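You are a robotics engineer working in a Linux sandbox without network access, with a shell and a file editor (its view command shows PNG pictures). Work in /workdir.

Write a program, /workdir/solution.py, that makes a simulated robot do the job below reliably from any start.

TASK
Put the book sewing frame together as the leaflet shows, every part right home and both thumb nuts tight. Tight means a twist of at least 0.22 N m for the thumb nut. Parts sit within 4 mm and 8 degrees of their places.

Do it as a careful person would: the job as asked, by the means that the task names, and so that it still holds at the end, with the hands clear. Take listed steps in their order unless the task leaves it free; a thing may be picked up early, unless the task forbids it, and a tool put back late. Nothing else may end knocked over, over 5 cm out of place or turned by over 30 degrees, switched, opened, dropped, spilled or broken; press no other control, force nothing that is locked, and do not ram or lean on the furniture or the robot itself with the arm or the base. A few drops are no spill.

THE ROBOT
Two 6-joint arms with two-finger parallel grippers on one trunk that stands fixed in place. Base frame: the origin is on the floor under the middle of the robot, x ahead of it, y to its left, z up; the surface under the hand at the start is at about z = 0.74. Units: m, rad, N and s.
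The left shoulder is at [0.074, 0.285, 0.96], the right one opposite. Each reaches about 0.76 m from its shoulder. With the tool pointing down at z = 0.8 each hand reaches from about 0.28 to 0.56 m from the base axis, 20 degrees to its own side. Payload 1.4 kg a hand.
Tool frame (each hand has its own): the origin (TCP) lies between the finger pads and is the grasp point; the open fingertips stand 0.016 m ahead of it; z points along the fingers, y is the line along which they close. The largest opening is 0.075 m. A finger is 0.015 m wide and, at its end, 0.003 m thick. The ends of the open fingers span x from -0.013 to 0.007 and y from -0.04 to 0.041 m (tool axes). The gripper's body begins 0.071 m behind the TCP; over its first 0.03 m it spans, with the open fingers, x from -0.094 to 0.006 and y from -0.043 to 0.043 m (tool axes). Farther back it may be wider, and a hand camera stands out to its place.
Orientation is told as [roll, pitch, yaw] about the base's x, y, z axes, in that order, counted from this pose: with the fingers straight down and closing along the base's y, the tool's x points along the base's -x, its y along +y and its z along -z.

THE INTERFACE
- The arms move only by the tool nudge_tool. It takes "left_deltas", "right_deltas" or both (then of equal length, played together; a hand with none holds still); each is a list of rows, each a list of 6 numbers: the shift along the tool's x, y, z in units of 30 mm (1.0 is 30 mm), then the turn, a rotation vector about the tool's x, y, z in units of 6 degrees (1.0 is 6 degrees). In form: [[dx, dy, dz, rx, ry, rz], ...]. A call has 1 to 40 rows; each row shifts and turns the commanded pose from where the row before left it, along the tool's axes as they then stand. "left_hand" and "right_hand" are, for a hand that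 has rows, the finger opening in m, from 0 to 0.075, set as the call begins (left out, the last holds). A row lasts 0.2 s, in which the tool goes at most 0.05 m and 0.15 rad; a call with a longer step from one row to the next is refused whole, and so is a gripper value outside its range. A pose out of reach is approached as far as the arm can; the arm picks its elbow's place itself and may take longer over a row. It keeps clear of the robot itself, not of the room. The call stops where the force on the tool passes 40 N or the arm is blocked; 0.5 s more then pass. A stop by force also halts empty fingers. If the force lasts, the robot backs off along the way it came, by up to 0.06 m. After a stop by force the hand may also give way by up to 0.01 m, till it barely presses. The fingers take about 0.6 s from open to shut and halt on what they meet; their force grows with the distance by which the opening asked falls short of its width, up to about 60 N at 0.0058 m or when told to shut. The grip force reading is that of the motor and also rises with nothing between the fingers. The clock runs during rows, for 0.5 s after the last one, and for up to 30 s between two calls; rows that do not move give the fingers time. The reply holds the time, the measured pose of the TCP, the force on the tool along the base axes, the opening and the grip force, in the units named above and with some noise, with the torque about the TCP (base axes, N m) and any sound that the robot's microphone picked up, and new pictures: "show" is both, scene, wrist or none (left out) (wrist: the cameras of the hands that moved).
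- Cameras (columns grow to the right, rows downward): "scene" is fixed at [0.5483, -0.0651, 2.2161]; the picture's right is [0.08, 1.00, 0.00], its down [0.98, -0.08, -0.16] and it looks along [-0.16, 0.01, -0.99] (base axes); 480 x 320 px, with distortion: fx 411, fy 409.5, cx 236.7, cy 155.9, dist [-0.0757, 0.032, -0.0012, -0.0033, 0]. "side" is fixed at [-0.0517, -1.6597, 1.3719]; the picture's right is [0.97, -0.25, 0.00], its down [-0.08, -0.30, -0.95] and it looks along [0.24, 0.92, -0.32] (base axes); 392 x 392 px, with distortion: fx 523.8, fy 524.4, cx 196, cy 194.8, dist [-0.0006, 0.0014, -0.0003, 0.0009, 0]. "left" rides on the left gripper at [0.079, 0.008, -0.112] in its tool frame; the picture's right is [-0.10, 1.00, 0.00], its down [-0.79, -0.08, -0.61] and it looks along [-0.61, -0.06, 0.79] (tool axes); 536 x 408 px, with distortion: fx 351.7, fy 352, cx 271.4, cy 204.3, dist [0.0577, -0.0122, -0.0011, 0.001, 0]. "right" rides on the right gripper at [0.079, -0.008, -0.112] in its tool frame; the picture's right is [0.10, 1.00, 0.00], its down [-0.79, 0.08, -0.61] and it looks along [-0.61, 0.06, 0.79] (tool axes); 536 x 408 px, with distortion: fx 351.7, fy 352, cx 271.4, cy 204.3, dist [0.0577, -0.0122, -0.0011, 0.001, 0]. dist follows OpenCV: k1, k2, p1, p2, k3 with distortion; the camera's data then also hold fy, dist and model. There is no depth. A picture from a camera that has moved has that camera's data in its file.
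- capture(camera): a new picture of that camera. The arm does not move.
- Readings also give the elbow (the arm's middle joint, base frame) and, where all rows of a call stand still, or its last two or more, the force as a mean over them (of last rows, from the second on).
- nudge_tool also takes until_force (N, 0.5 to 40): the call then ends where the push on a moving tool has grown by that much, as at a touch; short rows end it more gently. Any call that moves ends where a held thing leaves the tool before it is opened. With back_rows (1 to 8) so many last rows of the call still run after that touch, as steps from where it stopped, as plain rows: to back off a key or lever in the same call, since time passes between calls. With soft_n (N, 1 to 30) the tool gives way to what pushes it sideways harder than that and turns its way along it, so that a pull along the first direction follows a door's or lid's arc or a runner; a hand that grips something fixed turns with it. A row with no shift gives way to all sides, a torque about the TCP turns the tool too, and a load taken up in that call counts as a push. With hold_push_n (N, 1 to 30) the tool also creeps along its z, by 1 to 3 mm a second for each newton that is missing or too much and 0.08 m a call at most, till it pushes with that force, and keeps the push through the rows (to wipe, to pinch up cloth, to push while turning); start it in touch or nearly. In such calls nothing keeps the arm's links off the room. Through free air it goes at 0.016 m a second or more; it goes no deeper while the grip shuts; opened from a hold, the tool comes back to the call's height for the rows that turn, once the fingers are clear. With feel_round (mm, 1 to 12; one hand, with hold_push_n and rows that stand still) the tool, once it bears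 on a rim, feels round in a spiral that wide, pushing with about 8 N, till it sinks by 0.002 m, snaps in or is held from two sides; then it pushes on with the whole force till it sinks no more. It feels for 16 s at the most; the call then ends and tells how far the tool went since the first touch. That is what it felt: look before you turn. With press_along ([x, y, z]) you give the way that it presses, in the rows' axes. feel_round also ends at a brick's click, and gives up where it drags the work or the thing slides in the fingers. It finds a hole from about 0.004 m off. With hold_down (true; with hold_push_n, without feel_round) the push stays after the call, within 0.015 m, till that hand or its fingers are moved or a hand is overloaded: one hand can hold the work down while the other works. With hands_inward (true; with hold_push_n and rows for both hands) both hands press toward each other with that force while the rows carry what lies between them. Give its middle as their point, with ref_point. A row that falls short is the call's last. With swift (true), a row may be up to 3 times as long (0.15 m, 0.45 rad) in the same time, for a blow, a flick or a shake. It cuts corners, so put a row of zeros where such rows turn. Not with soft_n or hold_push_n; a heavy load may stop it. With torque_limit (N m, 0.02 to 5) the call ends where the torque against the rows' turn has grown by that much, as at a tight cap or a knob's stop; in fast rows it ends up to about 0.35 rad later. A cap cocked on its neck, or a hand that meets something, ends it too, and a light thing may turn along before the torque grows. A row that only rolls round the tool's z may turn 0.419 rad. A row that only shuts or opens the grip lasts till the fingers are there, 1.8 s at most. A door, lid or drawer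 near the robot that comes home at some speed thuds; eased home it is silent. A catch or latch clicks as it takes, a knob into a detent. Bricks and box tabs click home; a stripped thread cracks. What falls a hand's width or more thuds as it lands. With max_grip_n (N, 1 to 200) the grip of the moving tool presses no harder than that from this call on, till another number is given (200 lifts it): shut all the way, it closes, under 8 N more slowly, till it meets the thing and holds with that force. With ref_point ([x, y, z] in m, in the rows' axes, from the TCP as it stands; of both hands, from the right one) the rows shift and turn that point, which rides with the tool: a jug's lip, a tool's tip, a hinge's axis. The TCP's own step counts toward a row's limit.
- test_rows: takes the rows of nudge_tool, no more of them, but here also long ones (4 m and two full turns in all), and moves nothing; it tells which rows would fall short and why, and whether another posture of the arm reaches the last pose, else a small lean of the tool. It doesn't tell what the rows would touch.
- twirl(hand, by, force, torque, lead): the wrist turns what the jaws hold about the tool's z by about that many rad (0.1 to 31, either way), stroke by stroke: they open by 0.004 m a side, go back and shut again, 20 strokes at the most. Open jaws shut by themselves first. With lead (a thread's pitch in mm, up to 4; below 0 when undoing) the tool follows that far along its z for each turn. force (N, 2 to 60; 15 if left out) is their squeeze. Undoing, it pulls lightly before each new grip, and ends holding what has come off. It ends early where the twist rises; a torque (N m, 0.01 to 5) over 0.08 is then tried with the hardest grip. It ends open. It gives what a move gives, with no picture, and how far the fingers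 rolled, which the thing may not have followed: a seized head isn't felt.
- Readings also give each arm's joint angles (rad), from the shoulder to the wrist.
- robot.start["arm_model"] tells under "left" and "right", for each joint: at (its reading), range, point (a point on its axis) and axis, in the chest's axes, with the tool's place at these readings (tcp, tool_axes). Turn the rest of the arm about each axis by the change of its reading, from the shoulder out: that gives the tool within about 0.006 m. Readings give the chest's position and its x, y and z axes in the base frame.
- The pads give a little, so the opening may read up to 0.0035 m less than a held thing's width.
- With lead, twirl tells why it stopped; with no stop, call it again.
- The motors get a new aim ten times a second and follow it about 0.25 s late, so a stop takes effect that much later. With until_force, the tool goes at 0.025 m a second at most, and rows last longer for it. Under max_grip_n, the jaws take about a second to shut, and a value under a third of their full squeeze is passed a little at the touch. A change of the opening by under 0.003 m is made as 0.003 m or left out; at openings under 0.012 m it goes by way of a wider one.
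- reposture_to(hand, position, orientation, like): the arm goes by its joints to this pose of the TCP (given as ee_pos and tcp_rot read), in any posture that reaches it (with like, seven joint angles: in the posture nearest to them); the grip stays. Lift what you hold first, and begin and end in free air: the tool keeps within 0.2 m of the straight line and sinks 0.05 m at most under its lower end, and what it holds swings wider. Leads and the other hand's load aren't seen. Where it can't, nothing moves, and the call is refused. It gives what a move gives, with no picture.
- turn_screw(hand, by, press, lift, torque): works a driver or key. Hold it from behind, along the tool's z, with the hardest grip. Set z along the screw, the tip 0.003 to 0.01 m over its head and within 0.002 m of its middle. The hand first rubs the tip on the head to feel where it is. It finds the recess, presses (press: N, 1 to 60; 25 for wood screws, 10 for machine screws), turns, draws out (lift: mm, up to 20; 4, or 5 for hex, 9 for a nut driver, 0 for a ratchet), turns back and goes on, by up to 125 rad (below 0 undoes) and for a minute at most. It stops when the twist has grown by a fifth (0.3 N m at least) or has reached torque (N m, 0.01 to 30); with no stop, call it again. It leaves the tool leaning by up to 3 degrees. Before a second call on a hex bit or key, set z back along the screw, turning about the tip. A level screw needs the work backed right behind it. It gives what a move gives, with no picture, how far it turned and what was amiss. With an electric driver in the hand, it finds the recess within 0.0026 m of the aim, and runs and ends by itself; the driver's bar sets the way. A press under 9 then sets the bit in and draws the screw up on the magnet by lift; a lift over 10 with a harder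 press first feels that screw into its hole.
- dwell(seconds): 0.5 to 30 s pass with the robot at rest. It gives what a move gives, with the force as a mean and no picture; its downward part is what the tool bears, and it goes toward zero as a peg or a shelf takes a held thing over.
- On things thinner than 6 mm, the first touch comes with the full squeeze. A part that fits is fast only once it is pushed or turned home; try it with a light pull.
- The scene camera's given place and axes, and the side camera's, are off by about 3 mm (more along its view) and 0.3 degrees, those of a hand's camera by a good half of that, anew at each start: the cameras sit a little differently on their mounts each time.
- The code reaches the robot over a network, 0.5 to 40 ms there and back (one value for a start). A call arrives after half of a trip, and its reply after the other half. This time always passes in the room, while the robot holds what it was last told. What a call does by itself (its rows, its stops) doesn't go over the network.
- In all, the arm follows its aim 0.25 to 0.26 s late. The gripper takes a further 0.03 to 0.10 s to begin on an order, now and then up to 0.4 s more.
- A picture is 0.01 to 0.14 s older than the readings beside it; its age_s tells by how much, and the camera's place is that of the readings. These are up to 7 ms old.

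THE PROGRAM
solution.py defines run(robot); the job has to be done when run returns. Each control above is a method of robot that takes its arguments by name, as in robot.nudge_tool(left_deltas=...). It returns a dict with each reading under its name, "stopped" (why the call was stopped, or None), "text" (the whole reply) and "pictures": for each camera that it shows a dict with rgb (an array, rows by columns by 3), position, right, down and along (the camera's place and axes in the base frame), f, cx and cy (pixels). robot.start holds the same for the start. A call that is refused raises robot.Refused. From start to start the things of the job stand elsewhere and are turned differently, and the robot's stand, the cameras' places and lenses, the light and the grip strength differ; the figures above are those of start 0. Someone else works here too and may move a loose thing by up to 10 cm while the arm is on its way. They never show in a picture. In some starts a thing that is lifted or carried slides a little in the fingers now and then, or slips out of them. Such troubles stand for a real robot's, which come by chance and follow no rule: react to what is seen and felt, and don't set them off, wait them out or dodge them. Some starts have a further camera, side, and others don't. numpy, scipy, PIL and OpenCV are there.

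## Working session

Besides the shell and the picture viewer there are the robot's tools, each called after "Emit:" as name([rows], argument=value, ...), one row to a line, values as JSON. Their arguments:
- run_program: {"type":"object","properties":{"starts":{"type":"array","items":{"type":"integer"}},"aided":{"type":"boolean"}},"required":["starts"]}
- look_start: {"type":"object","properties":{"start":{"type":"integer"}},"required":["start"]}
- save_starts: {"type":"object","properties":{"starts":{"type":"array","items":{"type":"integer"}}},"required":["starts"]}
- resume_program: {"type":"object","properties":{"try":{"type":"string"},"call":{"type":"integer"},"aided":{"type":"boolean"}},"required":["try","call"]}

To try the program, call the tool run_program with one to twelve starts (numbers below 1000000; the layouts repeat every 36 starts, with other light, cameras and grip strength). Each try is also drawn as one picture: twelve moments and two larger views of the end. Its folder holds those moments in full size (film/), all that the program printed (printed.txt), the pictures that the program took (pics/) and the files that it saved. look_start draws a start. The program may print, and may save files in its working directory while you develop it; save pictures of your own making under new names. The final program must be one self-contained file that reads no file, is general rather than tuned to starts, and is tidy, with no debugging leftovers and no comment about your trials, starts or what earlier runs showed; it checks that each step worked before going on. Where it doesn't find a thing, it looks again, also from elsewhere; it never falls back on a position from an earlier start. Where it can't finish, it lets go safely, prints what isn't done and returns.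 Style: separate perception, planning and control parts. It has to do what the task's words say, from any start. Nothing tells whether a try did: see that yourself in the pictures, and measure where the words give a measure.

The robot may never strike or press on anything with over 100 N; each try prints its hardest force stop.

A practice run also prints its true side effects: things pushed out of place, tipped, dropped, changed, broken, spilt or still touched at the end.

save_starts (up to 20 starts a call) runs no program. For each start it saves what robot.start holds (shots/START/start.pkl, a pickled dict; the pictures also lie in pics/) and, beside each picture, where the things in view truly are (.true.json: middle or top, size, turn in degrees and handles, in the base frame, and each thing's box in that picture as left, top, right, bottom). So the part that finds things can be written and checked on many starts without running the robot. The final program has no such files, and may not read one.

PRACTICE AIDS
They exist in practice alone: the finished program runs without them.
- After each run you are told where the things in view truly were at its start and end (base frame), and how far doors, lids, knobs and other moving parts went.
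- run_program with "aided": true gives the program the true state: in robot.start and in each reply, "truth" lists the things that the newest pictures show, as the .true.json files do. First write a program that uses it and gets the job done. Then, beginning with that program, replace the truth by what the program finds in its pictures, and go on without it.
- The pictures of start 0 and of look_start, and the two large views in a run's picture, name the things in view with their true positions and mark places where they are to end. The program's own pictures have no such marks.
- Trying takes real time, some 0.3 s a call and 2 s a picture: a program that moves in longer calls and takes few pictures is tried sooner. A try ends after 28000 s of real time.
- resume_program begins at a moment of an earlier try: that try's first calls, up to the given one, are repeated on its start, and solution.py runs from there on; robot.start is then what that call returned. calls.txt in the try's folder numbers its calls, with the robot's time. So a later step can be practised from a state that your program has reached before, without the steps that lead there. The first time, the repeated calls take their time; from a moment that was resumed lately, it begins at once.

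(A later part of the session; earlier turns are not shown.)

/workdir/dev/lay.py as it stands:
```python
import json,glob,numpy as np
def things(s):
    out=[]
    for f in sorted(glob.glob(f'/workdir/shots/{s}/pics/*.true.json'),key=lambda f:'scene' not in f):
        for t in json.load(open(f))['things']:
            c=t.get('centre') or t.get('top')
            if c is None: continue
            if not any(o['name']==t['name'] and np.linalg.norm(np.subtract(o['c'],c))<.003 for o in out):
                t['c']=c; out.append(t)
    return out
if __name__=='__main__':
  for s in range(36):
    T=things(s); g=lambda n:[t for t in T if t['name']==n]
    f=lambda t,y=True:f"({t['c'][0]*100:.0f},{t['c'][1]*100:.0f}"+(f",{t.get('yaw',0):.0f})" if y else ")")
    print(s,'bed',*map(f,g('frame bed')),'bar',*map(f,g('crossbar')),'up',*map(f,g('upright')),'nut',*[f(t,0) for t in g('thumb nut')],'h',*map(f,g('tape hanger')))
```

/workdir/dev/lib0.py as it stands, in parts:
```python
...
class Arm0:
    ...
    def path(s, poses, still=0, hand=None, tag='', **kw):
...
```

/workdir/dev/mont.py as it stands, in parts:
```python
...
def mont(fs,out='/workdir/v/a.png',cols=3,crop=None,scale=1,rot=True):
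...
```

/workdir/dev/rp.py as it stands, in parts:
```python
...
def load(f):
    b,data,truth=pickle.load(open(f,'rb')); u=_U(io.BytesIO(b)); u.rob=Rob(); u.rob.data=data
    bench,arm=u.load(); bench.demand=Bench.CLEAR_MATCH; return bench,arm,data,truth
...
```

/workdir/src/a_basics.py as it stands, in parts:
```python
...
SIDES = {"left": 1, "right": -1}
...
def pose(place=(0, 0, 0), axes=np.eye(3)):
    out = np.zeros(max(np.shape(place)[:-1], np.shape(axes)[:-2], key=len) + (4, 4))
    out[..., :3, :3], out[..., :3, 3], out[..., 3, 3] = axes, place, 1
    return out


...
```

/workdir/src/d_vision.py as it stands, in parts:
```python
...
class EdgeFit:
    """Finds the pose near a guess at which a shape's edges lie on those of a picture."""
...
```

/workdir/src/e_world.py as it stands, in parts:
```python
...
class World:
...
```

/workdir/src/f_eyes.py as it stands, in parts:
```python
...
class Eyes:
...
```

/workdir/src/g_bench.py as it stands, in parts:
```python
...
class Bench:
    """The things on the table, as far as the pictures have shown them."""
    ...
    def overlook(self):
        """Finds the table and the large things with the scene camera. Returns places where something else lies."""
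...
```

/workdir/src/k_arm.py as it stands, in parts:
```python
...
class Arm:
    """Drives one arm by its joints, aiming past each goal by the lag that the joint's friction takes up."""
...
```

```bash
cd /workdir && cat src/d_vision.py src/f_eyes.py; cat dev/rp.py
```

```text
# ======================================================================================================
# Perception
# ======================================================================================================

Match = namedtuple("Match", "twist information share count score")


def sample(image, pixels):
    flat = np.ascontiguousarray(pixels.reshape(-1, pixels.shape[-2], 2), np.float32)
    values = cv2.remap(image, flat, None, cv2.INTER_LINEAR, borderMode=cv2.BORDER_REPLICATE)
    return values.reshape(pixels.shape[:-1] + image.shape[2:])


class Picture:
    """One picture with its lens. Points are given in the camera's axes."""

    def __init__(self, camera, data):
        self.camera = camera
        self.rgb = np.asarray(data["rgb"], np.float32)
        self.size = np.array(self.rgb.shape[1::-1])
        self.focal = np.array([data["f"], data.get("fy", data["f"])], float)
        self.centre = np.array([data["cx"], data["cy"]], float)
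        self.distortion = np.array(data.get("dist", np.zeros(5)), float)
        self.covered = np.zeros(self.rgb.shape[:2], np.uint8)
        self.placed = False
        self._logs = {}

    def logs(self, blur):
        if blur not in self._logs:
            self._logs[blur] = np.log(cv2.GaussianBlur(self.rgb, (0, 0), blur) + 6)
        return self._logs[blur]

    def project(self, points):
        depth = np.maximum(points[..., 2], 1e-3)
        x, y = points[..., 0] / depth, points[..., 1] / depth
        k1, k2, p1, p2, k3 = self.distortion
        r = np.minimum(x * x + y * y, 1.6)
        gain = 1 + r * (k1 + r * (k2 + r * k3)) + 2 * np.clip(p1 * y + p2 * x, -0.05, 0.05)
        return np.stack([x * gain + p2 * r, y * gain + p1 * r], -1) * self.focal + self.centre

    def rays(self, pixels):
        lens = np.array([[self.focal[0], 0, self.centre[0]], [0, self.focal[1], self.centre[1]], [0, 0, 1]])
        flat = cv2.undistortPoints(np.array(pixels, float).reshape(-1, 1, 2), lens, self.distortion)[:, 0]
        return np.column_stack([flat, np.ones(len(flat))])

    def shows(self, points, border=3):
        """Which points fall inside the picture and are not behind the camera's own hand."""
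        pixels = self.project(points)
        inside = (points[..., 2] > 0.03) & ((pixels > border) & (pixels < self.size - 1 - border)).all(-1)
        column, row = np.round(pixels[inside]).astype(int).T
        inside[inside] = self.covered[row, column] == 0
        return inside


class EdgeFit:
    """Finds the pose near a guess at which a shape's edges lie on those of a picture."""

    EDGE_NOISE = 0.3
    INDEPENDENT_SAMPLES = 60
    SHARED_ERROR = 0.7

    def __init__(self, picture, visible_edges, guess, covariance):
        self.picture, self.visible_edges, self.guess = picture, visible_edges, guess
        self.covariance = covariance + np.diag([1e-10] * 3 + [1e-8] * 3)
        self.prior = np.linalg.inv(self.covariance)

    def promise(self):
        """A quick measure of how well the guess may turn out."""
        edges = self.visible_edges(self.guess)
        return self._starts(edges)[0][0] * len(edges.points) ** 0.5 if len(edges.points) else 0

    def best(self, least=14):
        edges = self.visible_edges(self.guess)
        if len(edges.points) < least:
            return None
        matches = [self._refine(twist, reach, least) for _, twist, reach in self._starts(edges)]
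        return max(filter(None, matches), key=lambda match: match.score, default=None)

    def _drawn(self, edges, twist):
        """The pixels of the edges, their outward normals, and the pixels' change with the twist."""
        placed = self.guess @ from_twist(twist)
        step, points = 1e-5, edges.points
        moves = [edges.tangents, edges.outward, X, Y, Z] + [np.cross(axis, points) for axis in (X, Y, Z)]
        pixels = self.picture.project(apply(placed, np.array([points] + [points + step * m for m in moves])))
        change = (pixels[1:] - pixels[0]) / step
        normals = unit(change[0][:, ::-1] * [1, -1])
        normals *= np.where((normals * change[1]).sum(1) < 0, -1, 1)[:, None]
        return pixels[0], normals, change[2:].transpose(1, 2, 0)

    def _contrast(self, kinds, pixels, normals, blur):
        """From -1 to 1, how much the picture looks like each edge at these pixels."""
        logs, reach = self.picture.logs(blur), normals * (0.7 + blur)
        fall = sample(logs, pixels - reach) - sample(logs, pixels + reach)
        plain = 0.7 * np.tanh((norm(fall) - 0.08 * (kinds == FAINT)) / 0.4)
        return np.where(kinds >= ANY, plain, np.tanh((fall * CONTRASTS[kinds]).sum(-1) / 0.25))

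    def _starts(self, edges):
        """A few distinct twists that look promising, drawn from the prior, each with a score and a search range."""
        pixels, normals, change = self._drawn(edges, np.zeros(6))
        root = np.linalg.cholesky(self.covariance)
        spread = math.sqrt(((change @ root) ** 2).sum((1, 2)).mean())
        if spread < 1.2:
            return [(self._contrast(edges.kinds, pixels[None], normals, 1).mean(), np.zeros(6), 3)]
        some = slice(None, None, len(pixels) // 160 + 1)
        pixels, normals, change, kinds = pixels[some], normals[some], change[some], edges.kinds[some]
        blur = 1 if spread < 5 else 2 if spread < 14 else 4
        draws = np.random.default_rng(0).normal(size=(int(min(4000, 150 * spread)), 6)) * 1.3
        draws[0] = 0
        twists = draws @ root.T
        moved = pixels + np.tensordot(twists, change, (1, 2))
        scores = self._contrast(kinds, moved, normals, blur).mean(1) - 0.002 * (draws ** 2).sum(1)
        starts, floor = [], scores.max() - 0.4 * abs(scores.max())
        while len(starts) < 5 and scores.max() >= floor:
            k = scores.argmax()
            starts.append((scores[k], twists[k], 2 + 2 * blur))
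            scores[norm(moved - moved[k]).mean(1) < 1 + 1.5 * blur] = -np.inf
        return starts

    def _offsets(self, kinds, pixels, normals, reach):
        """How far outward the picture's edge lies from each sample, and how sure that is."""
        steps = np.arange(-reach - 1.5, reach + 1.51, 0.5)
        line = pixels + steps[:, None, None] * normals
        along = normals[:, ::-1] * [1, -1]
        profile = sum(sample(self.picture.rgb, line + k * along) for k in (-1, 0, 1)) / 3
        profile -= 0.7 * profile.mean(-1, keepdims=True) * (kinds == WOOD)[:, None]
        slope = norm(gaussian_filter1d(profile, 1.4, axis=0, order=1, mode="nearest")) * 2
        peak = (slope >= np.roll(slope, 1, 0)) & (slope > np.roll(slope, -1, 0)) & (abs(steps) <= reach)[:, None]
        sure = np.clip(self._contrast(kinds, line, normals, 0.7) * 2 - 0.2, 0, 1) * np.clip(slope / 3 - 0.5, 0, 1)
        appeal = peak * sure * np.sqrt(slope) * np.exp(-(steps[:, None] / reach) ** 2)
        k, n = appeal[1:-1].argmax(0) + 1, np.arange(len(pixels))
        before, at, after = slope[k - 1, n], slope[k, n], slope[k + 1, n]
        fine = np.clip(0.25 * (before - after) / np.minimum(before - 2 * at + after, -1e-6), -0.5, 0.5)
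        return steps[k] + fine, (sure * peak)[k, n]

    @staticmethod
    def _stretches(kinds, normals):
        """For each fairly straight stretch of edge, which samples belong to it. They share a part of their error."""
        sectors = np.floor(np.arctan2(*normals.T) / (math.pi / 4) + 0.5) % 8
        numbers = np.cumsum(np.diff(8 * kinds + sectors, prepend=-1) != 0)
        return numbers == np.unique(numbers)[:, None]

    def _refine(self, twist, reach, least):
        for turn, reach in enumerate([reach, reach, max(3, reach // 2), 3, 2.5, 2.5]):
            if turn % 2 == 0:
                edges = self.visible_edges(self.guess @ from_twist(twist))
                if len(edges.points) < least:
                    return None
            pixels, normals, change = self._drawn(edges, twist)
            rows = (change * normals[:, :, None]).sum(1)
            offsets, sure = self._offsets(edges.kinds, pixels, normals, reach)
            trust = min(1.0, self.INDEPENDENT_SAMPLES / max(sure.sum(), 1)) / self.EDGE_NOISE ** 2
            blur = VAGUENESS[edges.kinds] * norm(rows[:, :3])
            vague, biases = np.hypot(1, blur), self._stretches(edges.kinds, normals) * self.SHARED_ERROR * blur
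            for scale in (reach / 2, reach / 3, reach / 4):
                weights = trust * sure / (vague + (offsets / scale) ** 2 / vague) ** 2
                weighted = weights * (rows.T - (rows.T * weights) @ biases.T / (1 + biases ** 2 @ weights) @ biases)
                information = weighted @ rows
                step = np.linalg.solve(information + self.prior, weighted @ offsets - self.prior @ twist)
                twist, offsets = twist + step, offsets - rows @ step
        due = np.where(edges.kinds == FAINT, 0.3, 1)
        hits = sure * np.exp(-(offsets / (0.85 * vague)) ** 4)
        score = hits.sum() - 0.3 * due.sum() - 0.3 * twist @ self.prior @ twist
        return Match(twist, information, hits @ due / due.sum(), len(sure), score)


# ------------------------------------------------------------------------------------------------------
# Following known things in pictures
# ------------------------------------------------------------------------------------------------------


def camera_pose(data):
    left, _, right = np.linalg.svd(np.array([data["right"], data["down"], data["along"]], float).T)
    return pose(data["position"], left @ right)


def subset(edges, keep):
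    return Edges(*(column[keep] for column in edges))


class Eyes:
    def __init__(self, robot, world, arms):
        self.robot, self.world, self.arms = robot, world, arms
        self.cameras = {}
        for name, data in robot.start["pictures"].items():
            camera = self.cameras[name] = Node(world, name)
            if name in arms:
                mount = inverse(read_tool(robot.start, name)) @ camera_pose(data)
                world.put(camera, arms[name].hand, mount, spread(1.8, 0.2))
                self.check_mount(self.picture(name, data))
            else:
                world.put(camera, None, camera_pose(data), spread((3, 3, 6), 0.3))

    def take(self, name):
        return self.picture(name, self.robot.capture(camera=name)["pictures"][name])

    def picture(self, name, data):
        picture = Picture(self.cameras[name], data)
        if name in self.arms:
            pieces = [np.array([[0.007, y, z] for y in (-0.08, 0.08) for z in (-0.065, -0.1)])]
            for rings, sign in itertools.product(((FINGER_END, FINGER_KNEE), (FINGER_KNEE, FINGER_ROOT)), (1, -1)):
                piece = np.vstack(rings + (() if rings[0] is FINGER_END else (FINGER_ROOT - 0.012 * Z,)))
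                pieces.append((piece + Y * self.arms[name].opening / 2) * [1, sign, 1])
            for piece in pieces:
                pixels = picture.project(apply(inverse(picture.camera.local), piece))
                cv2.fillConvexPoly(picture.covered, cv2.convexHull(np.round(pixels).astype(np.int32)), 1)
            picture.covered = cv2.dilate(picture.covered, np.ones((5, 5), np.uint8))
        return picture

    def check_mount(self, picture):
        """Corrects a hand camera's mount by the outline of the fingers."""
        arm, camera = self.arms[picture.camera.name], picture.camera
        points = np.vstack([np.linspace(a, b, 12)[2:-2] for a, b in FINGER_OUTLINE]) + Y * arm.opening / 2
        tangents = np.repeat(unit(FINGER_OUTLINE[:, 1] - FINGER_OUTLINE[:, 0]), 8, axis=0)
        points, tangents = (np.vstack([half, half * [1, -1, 1]]) for half in (points, tangents))
        edges = Edges(points, tangents, np.cross(tangents, X), np.full(len(points), ANY))
        match = EdgeFit(picture, lambda _: edges, inverse(camera.local), self.world.doubt(arm.hand, camera)).best()
        if match and match.share > 0.4:
            self.world.absorb(arm.hand, camera, match)

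    def unhidden(self, picture, points, ignore=()):
        """Which points, in base axes, the picture should show."""
        lens = picture.camera.pose()
        eye = lens[:3, 3]
        seen = picture.shows(apply(inverse(lens), points))
        if not seen.any():
            return seen
        lines, depth = unit(points - eye), norm(points - eye)
        for other in self.world.things:
            if other in ignore:
                continue
            placed = other.pose()
            middle = apply(placed, other.shape.middle) - eye
            if (norm(np.cross(lines[seen], middle)) < other.shape.radius).any():
                back = inverse(placed)
                seen &= ~other.shape.hides(apply(back, eye), apply(back, points - 0.004 * lines), 0.7 * MM)
        for name, arm in self.arms.items():
            if name != picture.camera.name:
                balls = arm.balls()
                along = np.clip(lines @ (balls[:, :3] - eye).T, 0, depth[:, None])
                apart = norm(eye + along[..., None] * lines[:, None] - balls[:, :3])
                seen &= (apart > balls[:, 3] + 0.006).all(1)
        return seen

    def fit(self, picture, thing, doubt=None):
        """Sets up the fit of a thing to a picture, starting from where it is believed to be."""
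        lens, shape, guess = picture.camera.pose(), thing.shape, thing.pose()
        doubt = self.world.doubt(thing, picture.camera) if doubt is None else doubt

        def visible_edges(seen_as):
            eye = inverse(seen_as)[:3, 3]
            edges = shape.edges(eye)
            edges = subset(edges, picture.shows(apply(seen_as, edges.points)))
            edges = subset(edges, ~shape.hides(eye, edges.points + 0.001 * edges.outward, -0.15 * MM))
            edges = subset(edges, self.unhidden(picture, apply(guess, edges.points), (thing,)))
            beyond = eye + 30 * (edges.points + 0.001 * edges.outward - eye)
            kinds = edges.kinds.copy()
            for other in self.world.things if shape.kind == WOOD else ():
                if other.shape.kind in (WOOD, WALNUT):
                    back = np.eye(4) if other is thing else inverse(other.pose()) @ guess
                    kinds[other.shape.hides(apply(back, eye), apply(back, beyond), 0) & (kinds == WOOD)] = FAINT
            return edges._replace(kinds=kinds)

        return EdgeFit(picture, visible_edges, inverse(lens) @ guess, doubt)


# offline replay of dumped looks: exec'ed prelude
import sys,glob,io,os,pickle,time
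sys.path.insert(0,'/workdir/dev'); os.chdir('/tmp')
exec(''.join(open(f).read() for f in sorted(glob.glob('/workdir/src/[a-p]_*.py'))))
np.set_printoptions(precision=1, suppress=True, linewidth=190)
_SHARED = {**{('shape', k): v.shape for k, v in KINDS.items()}, **{('grip', k, i): g for k, v in KINDS.items() for i, g in enumerate(v.grips)}}
class Rob:
    def capture(s,camera): return {'pictures':{camera:s.data}}
class _U(pickle.Unpickler):
    def persistent_load(self, n): return self.rob if n == 'robot' else _SHARED[n] if isinstance(n, tuple) else globals()[n]
def load(f):
    b,data,truth=pickle.load(open(f,'rb')); u=_U(io.BytesIO(b)); u.rob=Rob(); u.rob.data=data
    bench,arm=u.load(); bench.demand=Bench.CLEAR_MATCH; return bench,arm,data,truth
def loadjob(f):
    u=_U(open(f,'rb')); u.rob=Rob(); return u.load()[0]
def draw(im,eyes,picture,thing,col,k=2):
    T=thing.pose(); S = inverse(picture.camera.pose()) @ T; eye = inverse(S)[:3, 3]; E = thing.shape.edges(eye)
    m = eyes.unhidden(picture, apply(T, E.points), (thing,)) & ~thing.shape.hides(eye, E.points + 0.001 * E.outward, -0.15 * MM)
    for u, v in picture.project(apply(S, E.points[m])): cv2.circle(im, (int(round(k * u + (k-1)/2)), int(round(k * v + (k-1)/2))), 1, col, -1)
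def canvas(data,k=2): return cv2.resize((255 * (np.asarray(data['rgb']) / 255.) ** 0.75).astype(np.uint8), None, fx=k, fy=k, interpolation=cv2.INTER_CUBIC)
```

```bash
cd /workdir && cat dev/t7.py; cat dev/mont.py; ls runs/033_start16 | head -20; cat src/z_*.py dev/debug*.py 2>/dev/null | head -5; ls dev src; cat dev/build.sh
```

```text
import sys,time,pickle,os
sys.path.insert(0,'/workdir/dev'); os.chdir('/tmp/w')
from lay import things
import glob
for f in sorted(glob.glob('/workdir/src/[a-k]_*.py')): exec(compile(open(f).read(),f,'exec'))
np.set_printoptions(precision=1,suppress=True,linewidth=200)
ims=[]
for s in map(int,sys.argv[1:]):
    class R:
        start=pickle.load(open(f'/workdir/shots/{s}/start.pkl','rb'))
        def capture(camera): return R.start
    W=World(); arms={k:Arm(R,W,k) for k in SIDES}; E=Eyes(R,W,arms); b=Bench(W,arms,E); t=time.time()
    hints=b.overlook(); p=E.take('scene'); im=np.array(R.start['pictures']['scene']['rgb']); back=inverse(p.camera.pose())
    for th in W.things:
        for u,v in p.project(apply(back@th.pose(),th.shape.surface[::2])): cv2.circle(im,(round(u),round(v)),0,(0,255,255))
    for pl in hints:
        u,v=p.project(apply(back,pl)); cv2.circle(im,(round(u),round(v)),8,(255,255,0))
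    cv2.polylines(im,[np.round(p.project(apply(back@b.leaflet,[[0,-.21,0],[0,.21,0],[.096,.21,.265],[.096,-.21,.265]]))).astype(np.int32)],True,(255,0,0))
    cv2.polylines(im,[np.round(p.project(apply(back,np.c_[b.outline,np.full(len(b.outline),.74)]))).astype(np.int32)],True,(255,0,255))
    print(s,''.join(th.name[0] for th in W.things),round(time.time()-t,1),end='; '); ims.append(im)
cv2.imwrite('/workdir/v/a.png',cv2.resize(np.vstack([np.hstack(ims[i:i+6]) for i in range(0,len(ims),6)])[...,::-1],None,fx=.65,fy=.65,interpolation=cv2.INTER_AREA))
import sys,glob
from PIL import Image, ImageDraw
def mont(fs,out='/workdir/v/a.png',cols=3,crop=None,scale=1,rot=True):
    ims=[]
    for f in fs:
        im=Image.open(f).convert('RGB')
        if crop: im=im.crop(crop)
        if rot: im=im.rotate(180)
        if scale!=1: im=im.resize((int(im.width*scale),int(im.height*scale)),Image.BICUBIC)
        ImageDraw.Draw(im).text((2,2),f.split('/')[-1][:-4],fill=(255,255,0))
        ims.append(im)
    w=max(i.width for i in ims);h=max(i.height for i in ims)
    W=Image.new('RGB',(w*min(cols,len(ims)),h*((len(ims)+cols-1)//cols)))
    for i,im in enumerate(ims): W.paste(im,((i%cols)*w,(i//cols)*h))
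    W.save(out)
calls.txt
d001_right.jpg
d002_left.jpg
d003_scene.jpg
d004_scene.jpg
d005_left.jpg
d006_right.jpg
d007_left.jpg
d008_left.jpg
d009_right.jpg
d010_right.jpg
d011_right.jpg
d012_left.jpg
d013_left.jpg
d014_left.jpg
d015_left.jpg
d016_left.jpg
d017_left.jpg
d018_left.jpg
d019_right.jpg
dev:
build.sh
c1.pkl
c1.py
c2.py
c3.pkl
c3.py
c4.py
c5.py
c6.py
c7.py
crop.py
dbg.py
e1.py
e10r.py
e11r.py
e12r.py
e13r.py
e14r.py
e15.py
e2.py
e3.py
e4.py
e5.py
e6.py
e7.py
e7r.py
e8r.py
e9r.py
ed.py
g1.py
g2.pkl
g2.py
g3.py
g4.py
g5.py
l.sh
land.py
lay.py
lib0.py
mall.sh
mock.py
mont.py
p6.py
rp.py
s.sh
t1.py
t10.py
t11.py
t12.py
t13.py
t14.py
t15.py
t16.py
t17.py
t18.py
t2.py
t3.py
t4.py
t5.py
t6.py
t7.py
t8.py
t9.py
tr.py
vis0.py

src:
a_basics.py
b_shapes.py
c_parts.py
d_vision.py
e_world.py
f_eyes.py
g_bench.py
h_plan.py
i_plan.py
k_arm.py
l_fitting.py
m_hands.py
p_job.py
#!/bin/bash
# build.sh "debug args" -> debug build ; build.sh final -> plain
cd /workdir
if [ "$1" = final ]; then cat src/[a-p]_*.py > solution.py; else (cat src/[a-p]_*.py dev/dbg.py; echo "def run(robot): debug(robot, $1)") > solution.py; fi
python -c "import ast;ast.parse(open('/workdir/solution.py').read())"
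```

```bash
cd /workdir && PYTHONPATH=dev python -c "
from mont import mont
import glob
f=[sorted(glob.glob('runs/%s/d*scene.jpg'%r))[0] for r in ['033_start1','033_start9','033_start11','033_start16','032_start4','031_start22']]
print(f)
mont(f,cols=2)
"
```

```text
['runs/033_start1/d003_scene.jpg', 'runs/033_start9/d003_scene.jpg', 'runs/033_start11/d003_scene.jpg', 'runs/033_start16/d003_scene.jpg', 'runs/032_start4/d003_scene.jpg', 'runs/031_start22/d003_scene.jpg']
```

View /workdir/v/a.png

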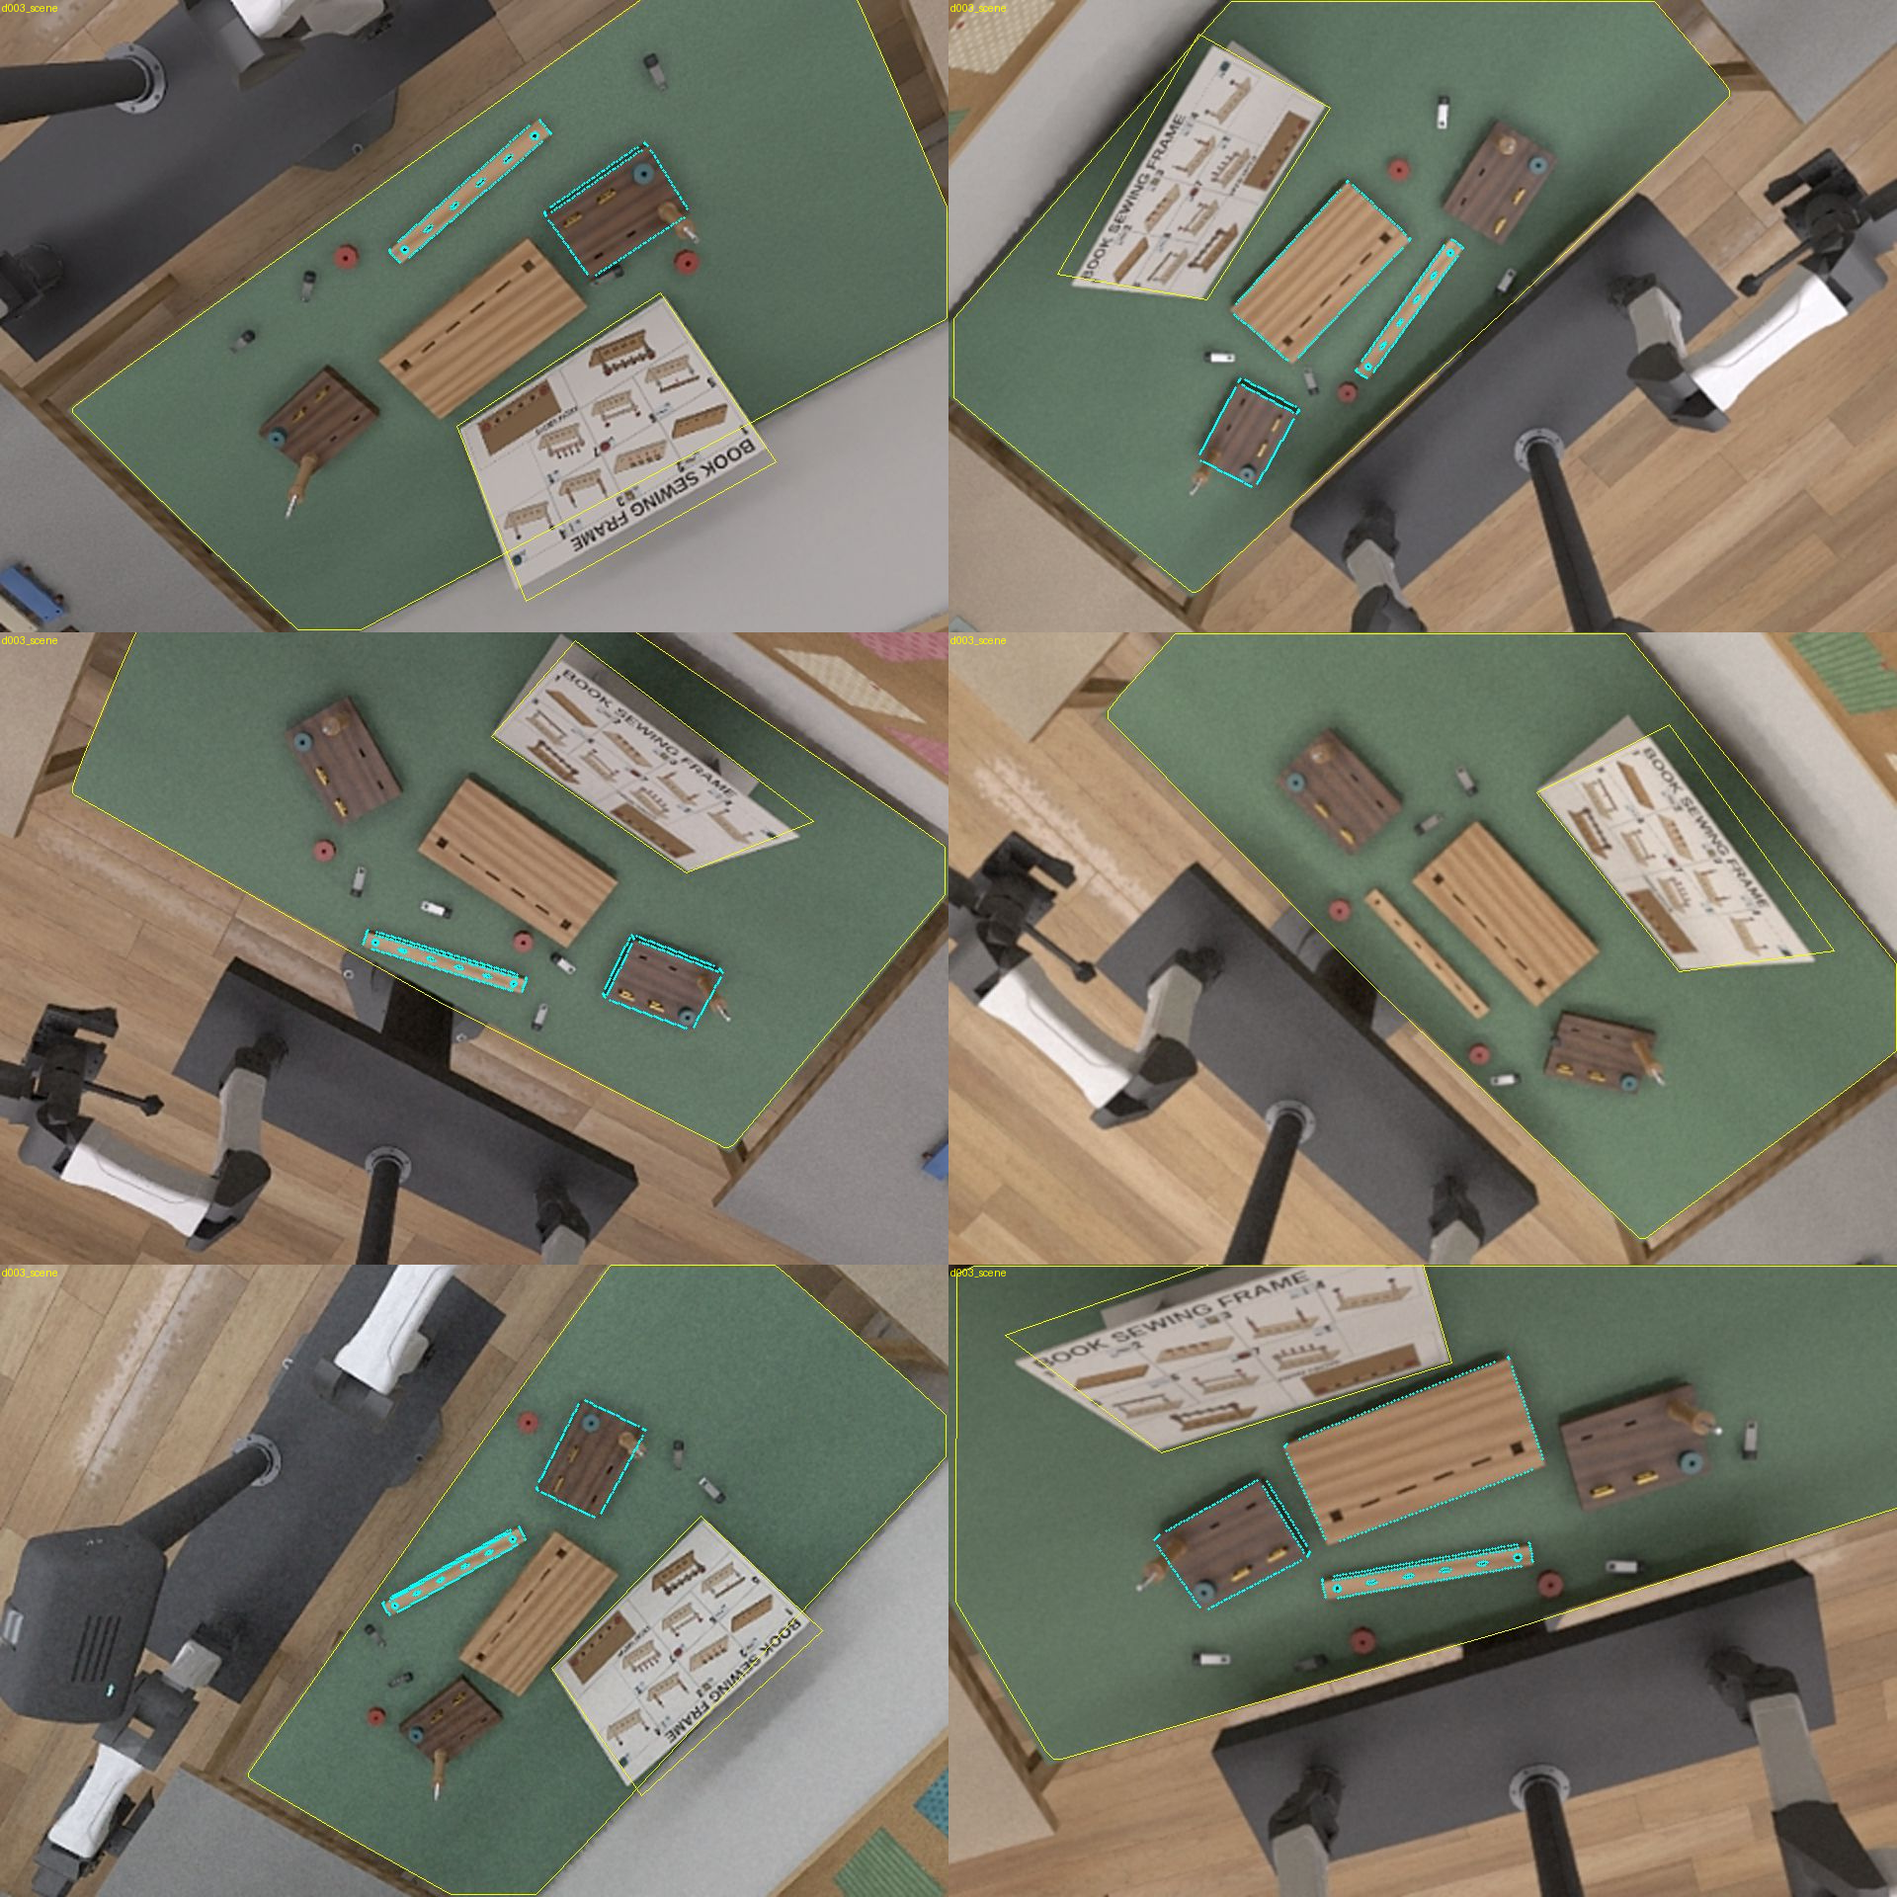

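```bash
cd /workdir && cat dev/dbg.py && ls runs/033_start16/pics | head -8 && ls runs/033_start16/*.pkl | head -5
```

```text
# ---- development aids (not part of the final program) ----
import pickle as _pk, time as _tm, traceback as _tb
np.set_printoptions(precision=1, suppress=True, linewidth=190)
_S = dict(n=0, calls=0, t=0, truth=[], depth=0, step=0, skip=0, job=None, im=None, stop=None)
_LOG = open('log.txt', 'w')
def log(*a): print(*a, file=_LOG, flush=True)
def show(T): return f"{T[:3, 3] * 1e3} {rot_vector(T) / DEG}"
class _Robot:
    def __init__(s, r): s.r = r; s.start = r.start; s.Refused = r.Refused
    def __getattr__(s, k):
        def f(**kw):
            _S['calls'] += 1
            try: r = getattr(s.r, k)(**kw)
            except s.Refused as e: log('  !! refused', k, e); raise
            _S['t'] = r.get('t', _S['t'])
            if k == 'capture': _S['truth'] = r.get('truth') or []
            else:
                odd = [l for l in r['text'].split('\n') if not l.startswith(('left_', 'right_', 'chest', 't:')) and 'joints allow' not in l]
                if odd: log('  !!', _S['calls'], k, odd)
            return r
        return f
def _flush():
    if _S['im'] is not None: cv2.imwrite(f"d{_S['n']:03d}_{_S['cam']}.jpg", _S['im'][..., ::-1], [1, 80]); _S['im'] = None
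def _wrap(cls, name):
    def deco(g):
        f = getattr(cls, name); setattr(cls, name, lambda *a, **k: g(f, *a, **k)); getattr(cls, name).__name__ = name
    return deco
@_wrap(Eyes, 'picture')
def _(f, self, name, data):
    _flush(); p = f(self, name, data); _S['n'] += 1; p.n = _S['n']; _S['data'] = data; _S['pic'] = p
    im = (255 * (np.asarray(data['rgb']) / 255.) ** 0.75).astype(np.uint8)
    _S.update(cam=name, im=cv2.resize(im, None, fx=2, fy=2, interpolation=cv2.INTER_CUBIC))
    return p
def _draw(eyes, thing, col):
    picture, T = _S['pic'], thing.pose()
    S = inverse(picture.camera.pose()) @ T; eye = inverse(S)[:3, 3]; E = thing.shape.edges(eye)
    k = eyes.unhidden(picture, apply(T, E.points), (thing,)) & ~thing.shape.hides(eye, E.points + 0.001 * E.outward, -0.15 * MM)
    for u, v in picture.project(apply(S, E.points[k])): cv2.circle(_S['im'], (int(round(2 * u + .5)), int(round(2 * v + .5))), 1, col, -1)
_NAMES = dict(bed='frame bed', stand='parts stand', crossbar='crossbar', upright='upright', collar='height collar', nut='thumb nut', anchor='tape anchor', hanger='tape hanger')
def _true(thing):
    c = [t for t in _S['truth'] if t['name'] == _NAMES[thing.name] and 'centre' in t]
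    return min(c, key=lambda t: norm(middle_of(thing) - t['centre']), default=None)
def _err(thing):
    t = _true(thing)
    if t is None: return ''
    return f"err {(middle_of(thing) - t['centre']) * 1e3} tilt {math.acos(min(1, abs(thing.pose()[2, 2]))) / DEG:.0f}/{t.get('tilt')} yaw {heading(thing.pose()) / DEG:.0f}/{t.get('yaw')}"
@_wrap(Eyes, 'fit')
def _(f, self, picture, thing, *a):
    e = f(self, picture, thing, *a); e.thing = thing; return e
@_wrap(EdgeFit, 'best')
def _(f, self, *a, **k):
    m = f(self, *a, **k)
    if m is not None and hasattr(self, 'thing'): _S.setdefault('ms', {}).setdefault(self.thing, []).append(m)
    return m
def _report(bench, seen):
    for th, ms in _S.pop('ms', {}).items():
        r = seen.get(th, bench.knows(th)); m = max(ms, key=lambda m: m.score)
        log(f"    p{_S['n']}{_S['cam'][0]}{'*' if any(a.held is th for a in bench.arms.values()) else ''} {th.name} {r} {ms[0].share:.2f}" + (f">{m.share:.2f}" if len(ms) > 1 else '') + f"/{m.count}", m.twist[:3] * 1e3, m.twist[3:] / DEG, _err(th) if bench.knows(th) else '')
        if bench.knows(th): _draw(bench.eyes, th, (0, 255, 255) if r else (255, 0, 255))
@_wrap(Bench, 'look')
def _(f, self, arm):
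    if _S.get('dump'):
        import io; b = io.BytesIO(); _P(b).dump((self, arm))
        seen = f(self, arm); _report(self, seen)
        _pk.dump((b.getvalue(), _S['data'], _S['truth']), open(f"l{_S['n']:03d}.pkl", 'wb')); return seen
    seen = f(self, arm); _report(self, seen); return seen
@_wrap(Bench, 'overlook')
def _(f, self):
    r = f(self); _report(self, {}); log('  overlook', [tuple(np.round(p[:2] * 100).astype(int).tolist()) for p in r]); _pk.dump((self.outline, self.leaflet), open('table.pkl', 'wb'))
    back = inverse(_S['pic'].camera.pose())
    for P in (np.column_stack([self.outline, np.full(len(self.outline), .74)]), apply(self.leaflet, np.array([[0, -.21, 0], [0, .21, 0], [.185, .21, .265], [.185, -.21, .265]]))):
        cv2.polylines(_S['im'], [np.round(2 * _S['pic'].project(apply(back, P))).astype(np.int32)], True, (255, 255, 0))
    return r
def _word(a):
    if isinstance(a, Node): return f"{a.name}{np.round(middle_of(a) * 1e3).astype(int)}"
    if isinstance(a, Arm): return a.side
    if isinstance(a, Seat): return f"{a.kind}@{a.x}"
    if isinstance(a, Transfer): return f"{a.arm.side} w{a.grip.width} cost {a.cost:.1f} endtilt {math.atan2(-(a.goal @ a.grasp)[2, 0], -(a.goal @ a.grasp)[2, 2]):.2f}"
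    if isinstance(a, np.ndarray) and a.shape in ((3,), (4, 4)): return str(np.round((a if a.ndim == 1 else a[:3, 3]) * 1e3).astype(int))
    return ''
for _name in ('view', 'pick', 'put_down', 'insert', 'drag', 'screw', 'nip_up', 'slide_home', 'call_onlooker', 'check_seat'):
    @_wrap(Hands, _name)
    def _(f, self, *a, _name=_name, **k):
        log(f"  > {_name} c{_S['calls']} p{_S['n']}", *filter(None, map(_word, a))); return f(self, *a, **k)
@_wrap(Arm, 'twist')
def _(f, self):
    r = f(self); log(f"    twist {r:.2f} read {self.reply[self.side + '_torque'][2]} q5 {self.q[5]:.2f} lag {(self.aim - self.q)[5] * 1e3:.0f} w {self.opening}", self.tool()[:3, 3] * 1e3); return r
@_wrap(Hunt, 'rule_out')
def _(f, self, tried): log('   miss', tried * [1e3, 1e3, 1 / DEG]); return f(self, tried)
@_wrap(Fitting, 'landing')
def _(f, self): r = f(self); log('    landing', r * [1e3, 1e3, 1 / DEG], f"h {(self.height() - self.depth) * 1e3:.1f}"); return r
@_wrap(Job, 'recover')
def _(f, self, trouble):
    log(f"  !! SETBACK c{_S['calls']} p{_S['n']}", trouble, [x.name for x in _tb.extract_tb(trouble.__traceback__) if x.name not in ('_', '<lambda>')][1:]); return f(self, trouble)
class _Stop(Exception): pass
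_SHARED = {**{('shape', k): v.shape for k, v in KINDS.items()}, **{('grip', k, i): g for k, v in KINDS.items() for i, g in enumerate(v.grips)}}
class _P(_pk.Pickler):
    def persistent_id(self, o):
        if isinstance(o, _Robot): return 'robot'
        if isinstance(o, (Shape, Grip)): return next((k for k, v in _SHARED.items() if v is o), None)
        return o.__name__ if isinstance(o, type) and globals().get(o.__name__) is o else None
class _U(_pk.Unpickler):
    def persistent_load(self, n): return _S['robot'] if n == 'robot' else _SHARED[n] if isinstance(n, tuple) else globals()[n]
@_wrap(Job, 'persist')
def _(f, self, action, *a, **k):
    if _S['depth'] == 0:
        _S['step'] += 1
        if _S['step'] < _S['skip']: return
        _P(open(f"s{_S['step']:02d}.pkl", 'wb')).dump((self, _S['calls']))
        if _S['stop'] and _S['step'] >= _S['stop']: raise _Stop
    log(f"= step {_S['step']} {action.__name__}", *filter(None, map(_word, a[:1])), f"c{_S['calls']} t{_S['t']:.0f} real {_tm.time() - _S['t0']:.0f}")
    _S['depth'] += 1
    try: return f(self, action, *a, **{**k, **({'tries': _S['tries']} if _S['tries'] else {})})
    finally: _S['depth'] -= 1
def debug(robot, resume=None, step=0, stop=None, tries=None, dump=True):
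    _S.update(dump=dump, robot=_Robot(robot), skip=step, stop=stop, t0=_tm.time(), tries=tries)
    if resume: job, _S['calls'] = _U(open(f'/workdir/runs/{resume}/s{step:02d}.pkl', 'rb')).load()
    else: job = Job(_S['robot'])
    try:
        job.build(); job.withdraw(); log('= DONE')
    except _Stop: log('= STOP')
    except Setback as e: log('= FAILED', e)
    except Exception: log('= CRASH', _tb.format_exc())
    log(f"= end c{_S['calls']} t{_S['t']:.0f} real {_tm.time() - _S['t0']:.0f} cpu {_tm.process_time():.0f}"); _flush()
000_left.json
000_left.png
000_right.json
000_right.png
000_scene.json
000_scene.png
000_side.json
000_side.png
runs/033_start16/l005.pkl
runs/033_start16/l006.pkl
runs/033_start16/l007.pkl
runs/033_start16/l008.pkl
runs/033_start16/l009.pkl
```

```bash
cd /workdir && cat src/c_parts.py | sed -n 1,125p; grep -n "CONTRASTS\|VAGUENESS" -A3 src/b_shapes.py | head -30
```

```text
# ------------------------------------------------------------------------------------------------------
# The kit. Each part's frame lies at the middle of its lower end, z up as it sits in the finished frame.
# ------------------------------------------------------------------------------------------------------

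POSTS = (-132, 132)
TAPES = (-81, -27, 27, 81)
SLOT_LINE = -40


def bed_shape(holes=True):
    shape = Shape(WOOD, 6).box((0, 0, 13), (320, 150, 26), sole=SHADED)
    for x in POSTS + TAPES if holes else ():
        shape.square_hole((x, SLOT_LINE, 26), *((17, 17) if x in POSTS else (29.4, 5.2)))
    return shape


def stand_shape(outer=0):
    """A stand in one of its two mirrored forms, or without holes while that is not known."""
    shape = Shape(WALNUT, 5).box((0, 0, 14), (180, 125, 28))
    if outer:
        shape.square_hole((61.5 * outer, 37.5, 28), 17, 17)
        for x in (0, -60.5 * outer):
            shape.square_hole((x, 37.5, 28), 15.6, 5).square_hole((x, -37.5, 28), 29.4, 5.2)
    return shape


def anchor_shape():
    shape = Shape(BRASS, 2).box((0, 0, 17), (28, 4, 34), bevel=0.5, crease=0)
    return shape.window(20.9, 17.7, 9.6, 4, BRASS)


def upright_shape():
    shape = Shape(WOOD, 4).box((0, 0, 9), (16, 16, 18), bevel=0.3, crease=FAINT)
    shape.cylinder(27, 18, 30).ring(21, 36).cylinder(21, 32, 114, ends=()).ring(21, 110).cylinder(27, 116, 128)
    return shape.cylinder(7.4, 128, 180, kind=THREAD, bevel=0.7, ends=(1,))


def collar_shape():
    shape = Shape(TEAL, 2.5).cylinder(30, 0, 20, bevel=1.2)
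    return shape.round_hole((0, 0, 20), 8.7).round_hole((0, 0, 0), 8.7, -Z)


def crossbar_shape():
    shape = Shape(WOOD, 5).box((0, 0, 8), (304, 28, 16))
    for z, face in ((16, Z), (0, -Z)):
        for x in POSTS:
            shape.round_hole((x, 0, z), 9.6, face)
        for x in TAPES:
            shape.square_hole((x, 0, z), 15.2, 4.8, face)
    return shape


def nut_shape():
    return Shape(RED, 2.5).prism(37.4, 18, 8).round_hole((0, 0, 18), 8.7).round_hole((0, 0, 0), 8.7, -Z)


def hanger_shape():
    shape = Shape(BLACK, 2).box((0, 0, 21.25), (13.8, 3.4, 41.5), kind=ANY, bevel=0.4, crease=FAINT)
    return shape.window(8.85, 9, 8.7, 3, ANY).cylinder(19.5, 42, 55.9, bevel=2)


def symmetries(count, height=None):
    """Turns about z, and the same upside down for a part of the given height whose ends are alike."""
    turns = pose(axes=rot_z(2 * math.pi * np.arange(count) / count))
    return turns if height is None else np.concatenate([turns, turns @ pose(height * MM * Z, rot_x(math.pi))])


# A grip closes along one of its lines on one of its holds, where the pads can bear on a stretch of the part's z axis.
# turns: how often a thing looks the same in a full turn. rests: the tilts about x (and spins about z), in degrees, at
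# which it lies still. A part is fitted with its first grip; the others only serve to get it out of an awkward place.
Grip = namedtuple("Grip", "lines width opening holds stretch")
Kind = namedtuple("Kind", "count shape turns symmetries rests grips")
STANDING, LYING = (0, 0), (90, 0)
ALL_ROUND = rot_z(np.arange(12) * 15 * DEG) @ X
ASKEW = unit(list(itertools.product([1], (-0.2, 0.2), (-0.9, -0.5, 0.5, 0.9))))
KINDS = {
    "bed": Kind(1, bed_shape(holes=False), 2, symmetries(2), [STANDING], []),
    "stand": Kind(2, stand_shape(), 2, symmetries(2), [STANDING], []),
    "crossbar": Kind(1, crossbar_shape(), 2, symmetries(2, 16), [STANDING],
                     [Grip([Y], 0.028, 0.042, [(x, 0, 8) for x in (0, -20, 20, -40, 40)], (0, 16))]),
    "upright": Kind(2, upright_shape(), 4, symmetries(4), [LYING, (90, 30), (90, 60), STANDING],
                    [Grip(ALL_ROUND, 0.027, 0.041, [(0, 0, 121)], (115, 128))]),
    "collar": Kind(2, collar_shape(), 16, symmetries(16, 20), [STANDING, LYING],
                   [Grip(ALL_ROUND, 0.03, 0.044, [(0, 0, 10)], (0, 20))]),
    "nut": Kind(2, nut_shape(), 8, symmetries(16, 18), [STANDING, LYING], [Grip(ALL_ROUND, 0.036, 0.05, [(0, 0, 9)], (0, 18))]),
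    "anchor": Kind(4, anchor_shape(), 2, symmetries(2), [LYING, STANDING],
                   [Grip([X], 0.028, 0.037, [(0, 0, 28), (0, 0, 19)], (0, 34)), Grip([Z], 0.034, 0.046, [(0, 0, 17)], None)]),
    "hanger": Kind(4, hanger_shape(), 2, symmetries(2), [(79, 0), STANDING, (180, 0)],
                   [Grip(ALL_ROUND, 0.02, 0.032, [(0, 0, 50)], (42, 56)),
                    Grip(ASKEW, 0.022, 0.034, [(0, 0, 49)], None),
                    Grip(unit([Z + 0.1 * Y, Z - 0.1 * Y]), 0.056, 0.067, [(0, 0, 28)], None)]),
}

# A seat's place along the slot line and above the bed's underside, how far the part slides to get there, and the
# kind of thing that takes it. The steps stand in the leaflet's order.
Seat = namedtuple("Seat", "kind x level depth base")
STEPS = [[Seat("anchor", x, 14, 12, "bed") for x in (27, 81, -27, -81)],
         [Seat("upright", x, 8, 18, "bed") for x in POSTS],
         [Seat("collar", x, 136, 52, "upright") for x in POSTS[::-1]],
         [Seat("crossbar", 0, 156, 32, "bed")],
         [Seat("nut", x, 179, 9, "upright") for x in POSTS],
         [Seat("hanger", x, 130, 42, "crossbar") for x in TAPES[::-1]]]
SEATS = [seat for step in STEPS for seat in step]

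# A tight nut's height on its upright, the angle from the start of the thread to there, and the torque to tighten it
# with: the 0.22 N m of the task and a margin for how roughly the arm feels it.
NUT_TIGHT, NUT_TURNS, NUT_TORQUE = 0.164, 6 * 2 * math.pi, 0.35
NUT_GRIP = KINDS["nut"].grips[0]


def seat_on_bed(seat):
    return pose(np.array([seat.x, SLOT_LINE, seat.level]) * MM)


def stand_load(outer):
    """What a stand carries at the start, and where. Its two forms mirror each other."""
    places = (("collar", 61.5, -35.6, 28), ("upright", 61.5, 37.5, 10), ("anchor", 0, -37.5, 16),
              ("anchor", -60.5, -37.5, 16))
    return [(kind, pose(np.array([outer * x, y, z]) * MM)) for kind, x, y, z in places]


# One finger in tool axes, y counted outward from its pad: two convex pieces and the outline that the camera sees.
FINGER_END = np.array([[6.5, 0, 16], [6.5, 2.8, 16], [-7.5, 0, 14], [-7.5, 2.8, 14]]) * MM
FINGER_KNEE = np.array([[6.5, 0, -12], [6.5, 7.5, -12], [-29, 0, -12], [-29, 7.5, -12]]) * MM
FINGER_ROOT = np.array([[6.7, 0, -56], [6.7, 25, -56], [-72, 0, -56], [-72, 25, -56]]) * MM
8:CONTRASTS = np.array([[1, -1, 0]] * 3 + [[0.33, 0.33, 0.33], [0.5, 0.5, -1], [-1, 0, 1], [1, -1, 0], [0, -1, 0]]
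9-                     + [[0, 0, 0]] * 3, np.float32)
10:VAGUENESS = np.array([0.3, 1.5, 0.3, 0.2, 0.3, 0.25, 0.25, 0.35, 0.35, 0.7, 0.4]) * MM
11-
12-Solid = namedtuple("Solid", "centre half round")
13-Edges = namedtuple("Edges", "points tangents outward kinds")
```

```bash
cd /workdir && cat runs/033_start16/pics/00[1-3]_scene.json 2>/dev/null | head -c 700; ls runs/033_start16/pics | grep scene | head -4
cat > dev/t19.py <<'E'
# scene benchmark: first parked scene picture of each run
exec(open('/workdir/dev/rp.py').read())
import json
from PIL import Image
if len(sys.argv)>2: exec(sys.argv[2])
ms=[]
_b=EdgeFit.best
def best(self,*a,**k):
    m=_b(self,*a,**k)
    if m and hasattr(self,'thing'): ms.append((self.thing.name,self.thing.pose()[1,3],m))
    return m
EdgeFit.best=best
_f=Eyes.fit
def fit(self,p,t,*a):
    e=_f(self,p,t,*a); e.thing=t; return e
Eyes.fit=fit
def scene(run):
    s=int(run.split('start')[1])
    f=sorted(glob.glob(run+'/pics/*scene.png'))
    if len(f)<2 or not os.path.exists(f'/workdir/shots/{s}/start.pkl'): return None
    d=json.load(open(f[1][:-3]+'json')); d['rgb']=np.array(Image.open(f[1]).convert('RGB'))
    class R:
        start=pickle.load(open(f'/workdir/shots/{s}/start.pkl','rb'))
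        def capture(camera): return {'pictures':{'scene':{**R.start['pictures']['scene'],'rgb':d['rgb']}}}
    W=World(); arms={k:Arm(R,W,k) for k in SIDES}; E=Eyes(R,W,arms); b=Bench(W,arms,E)
    for a in arms.values(): a.balls=lambda: np.array([[0,0,0,0.001]])
    return b,d
if __name__=='__main__':
  for run in sorted(glob.glob('/workdir/runs/'+sys.argv[1])):
    r=scene(run)
    if not r: continue
    b,d=r; ms.clear(); b.overlook(); best_={}
    for n,y,m in ms:
        k=n[0]+('' if n!='stand' else 'LR'[int(y<b.bed.pose()[1,3])])
        if k not in best_ or m.score>best_[k].score: best_[k]=m
    print(run.split('/')[-1],''.join(t.name[0] for t in b.world.things),' '.join(f'{k}{m.share:.2f}/{m.count}' for k,m in best_.items()))
E
python dev/t19.py '0[23][0-9]*' 2>&1 | tail -20
```

```text
000_scene.json
000_scene.png
004_scene.json
004_scene.png
027_start1 sc b0.74/217 sL0.96/170 sR0.94/159 c0.97/212
027_start14 bssc b0.94/164 sL0.95/134 sR0.94/185 c0.99/212
027_start16  b1.00/164 sL0.94/134 sR0.79/201 c0.91/212
027_start25 bssc b0.78/189 sL0.89/134 sR0.92/159 c0.97/218
027_start8 bssc b0.74/217 sL0.94/170 sR0.93/201 c0.94/212
028_start3 sc b0.71/164 sR0.92/159 sL0.85/170 c0.77/273
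028_start6 bsc b1.00/164 sL0.74/134 sR0.88/170 c0.77/273
031_start0 s b1.00/164 sR0.93/134 sL0.84/134 c0.91/212
031_start22  b0.78/164 sR0.68/170 sL0.91/159 c0.76/273
031_start25 bssc b0.78/189 sL0.88/134 sR0.92/159 c0.97/218
031_start6 bsc b1.00/164 sL0.74/134 sR0.88/170 c0.77/273
032_start4 sc b0.71/217 sL0.90/134 sR0.94/201 c0.87/273
033_start1 sc b0.74/217 sL0.96/170 sR0.94/159 c0.97/212
033_start11 sc b0.92/164 sL0.82/134 sR0.85/201 c0.77/273
033_start14 bssc b0.94/164 sL0.95/134 sR0.94/186 c0.99/212
033_start16  b1.00/164 sL0.94/134 sR0.79/201 c0.91/212
033_start2 bssc b1.00/156 sL0.88/134 sR0.93/159 c0.93/212
033_start7 bssc b0.85/164 sL0.81/153 sR0.88/159 c0.90/273
033_start8 bssc b0.74/217 sL0.94/170 sR0.93/201 c0.94/212
033_start9 bsc b0.97/164 sR0.94/134 sL0.92/159 c0.96/212
```

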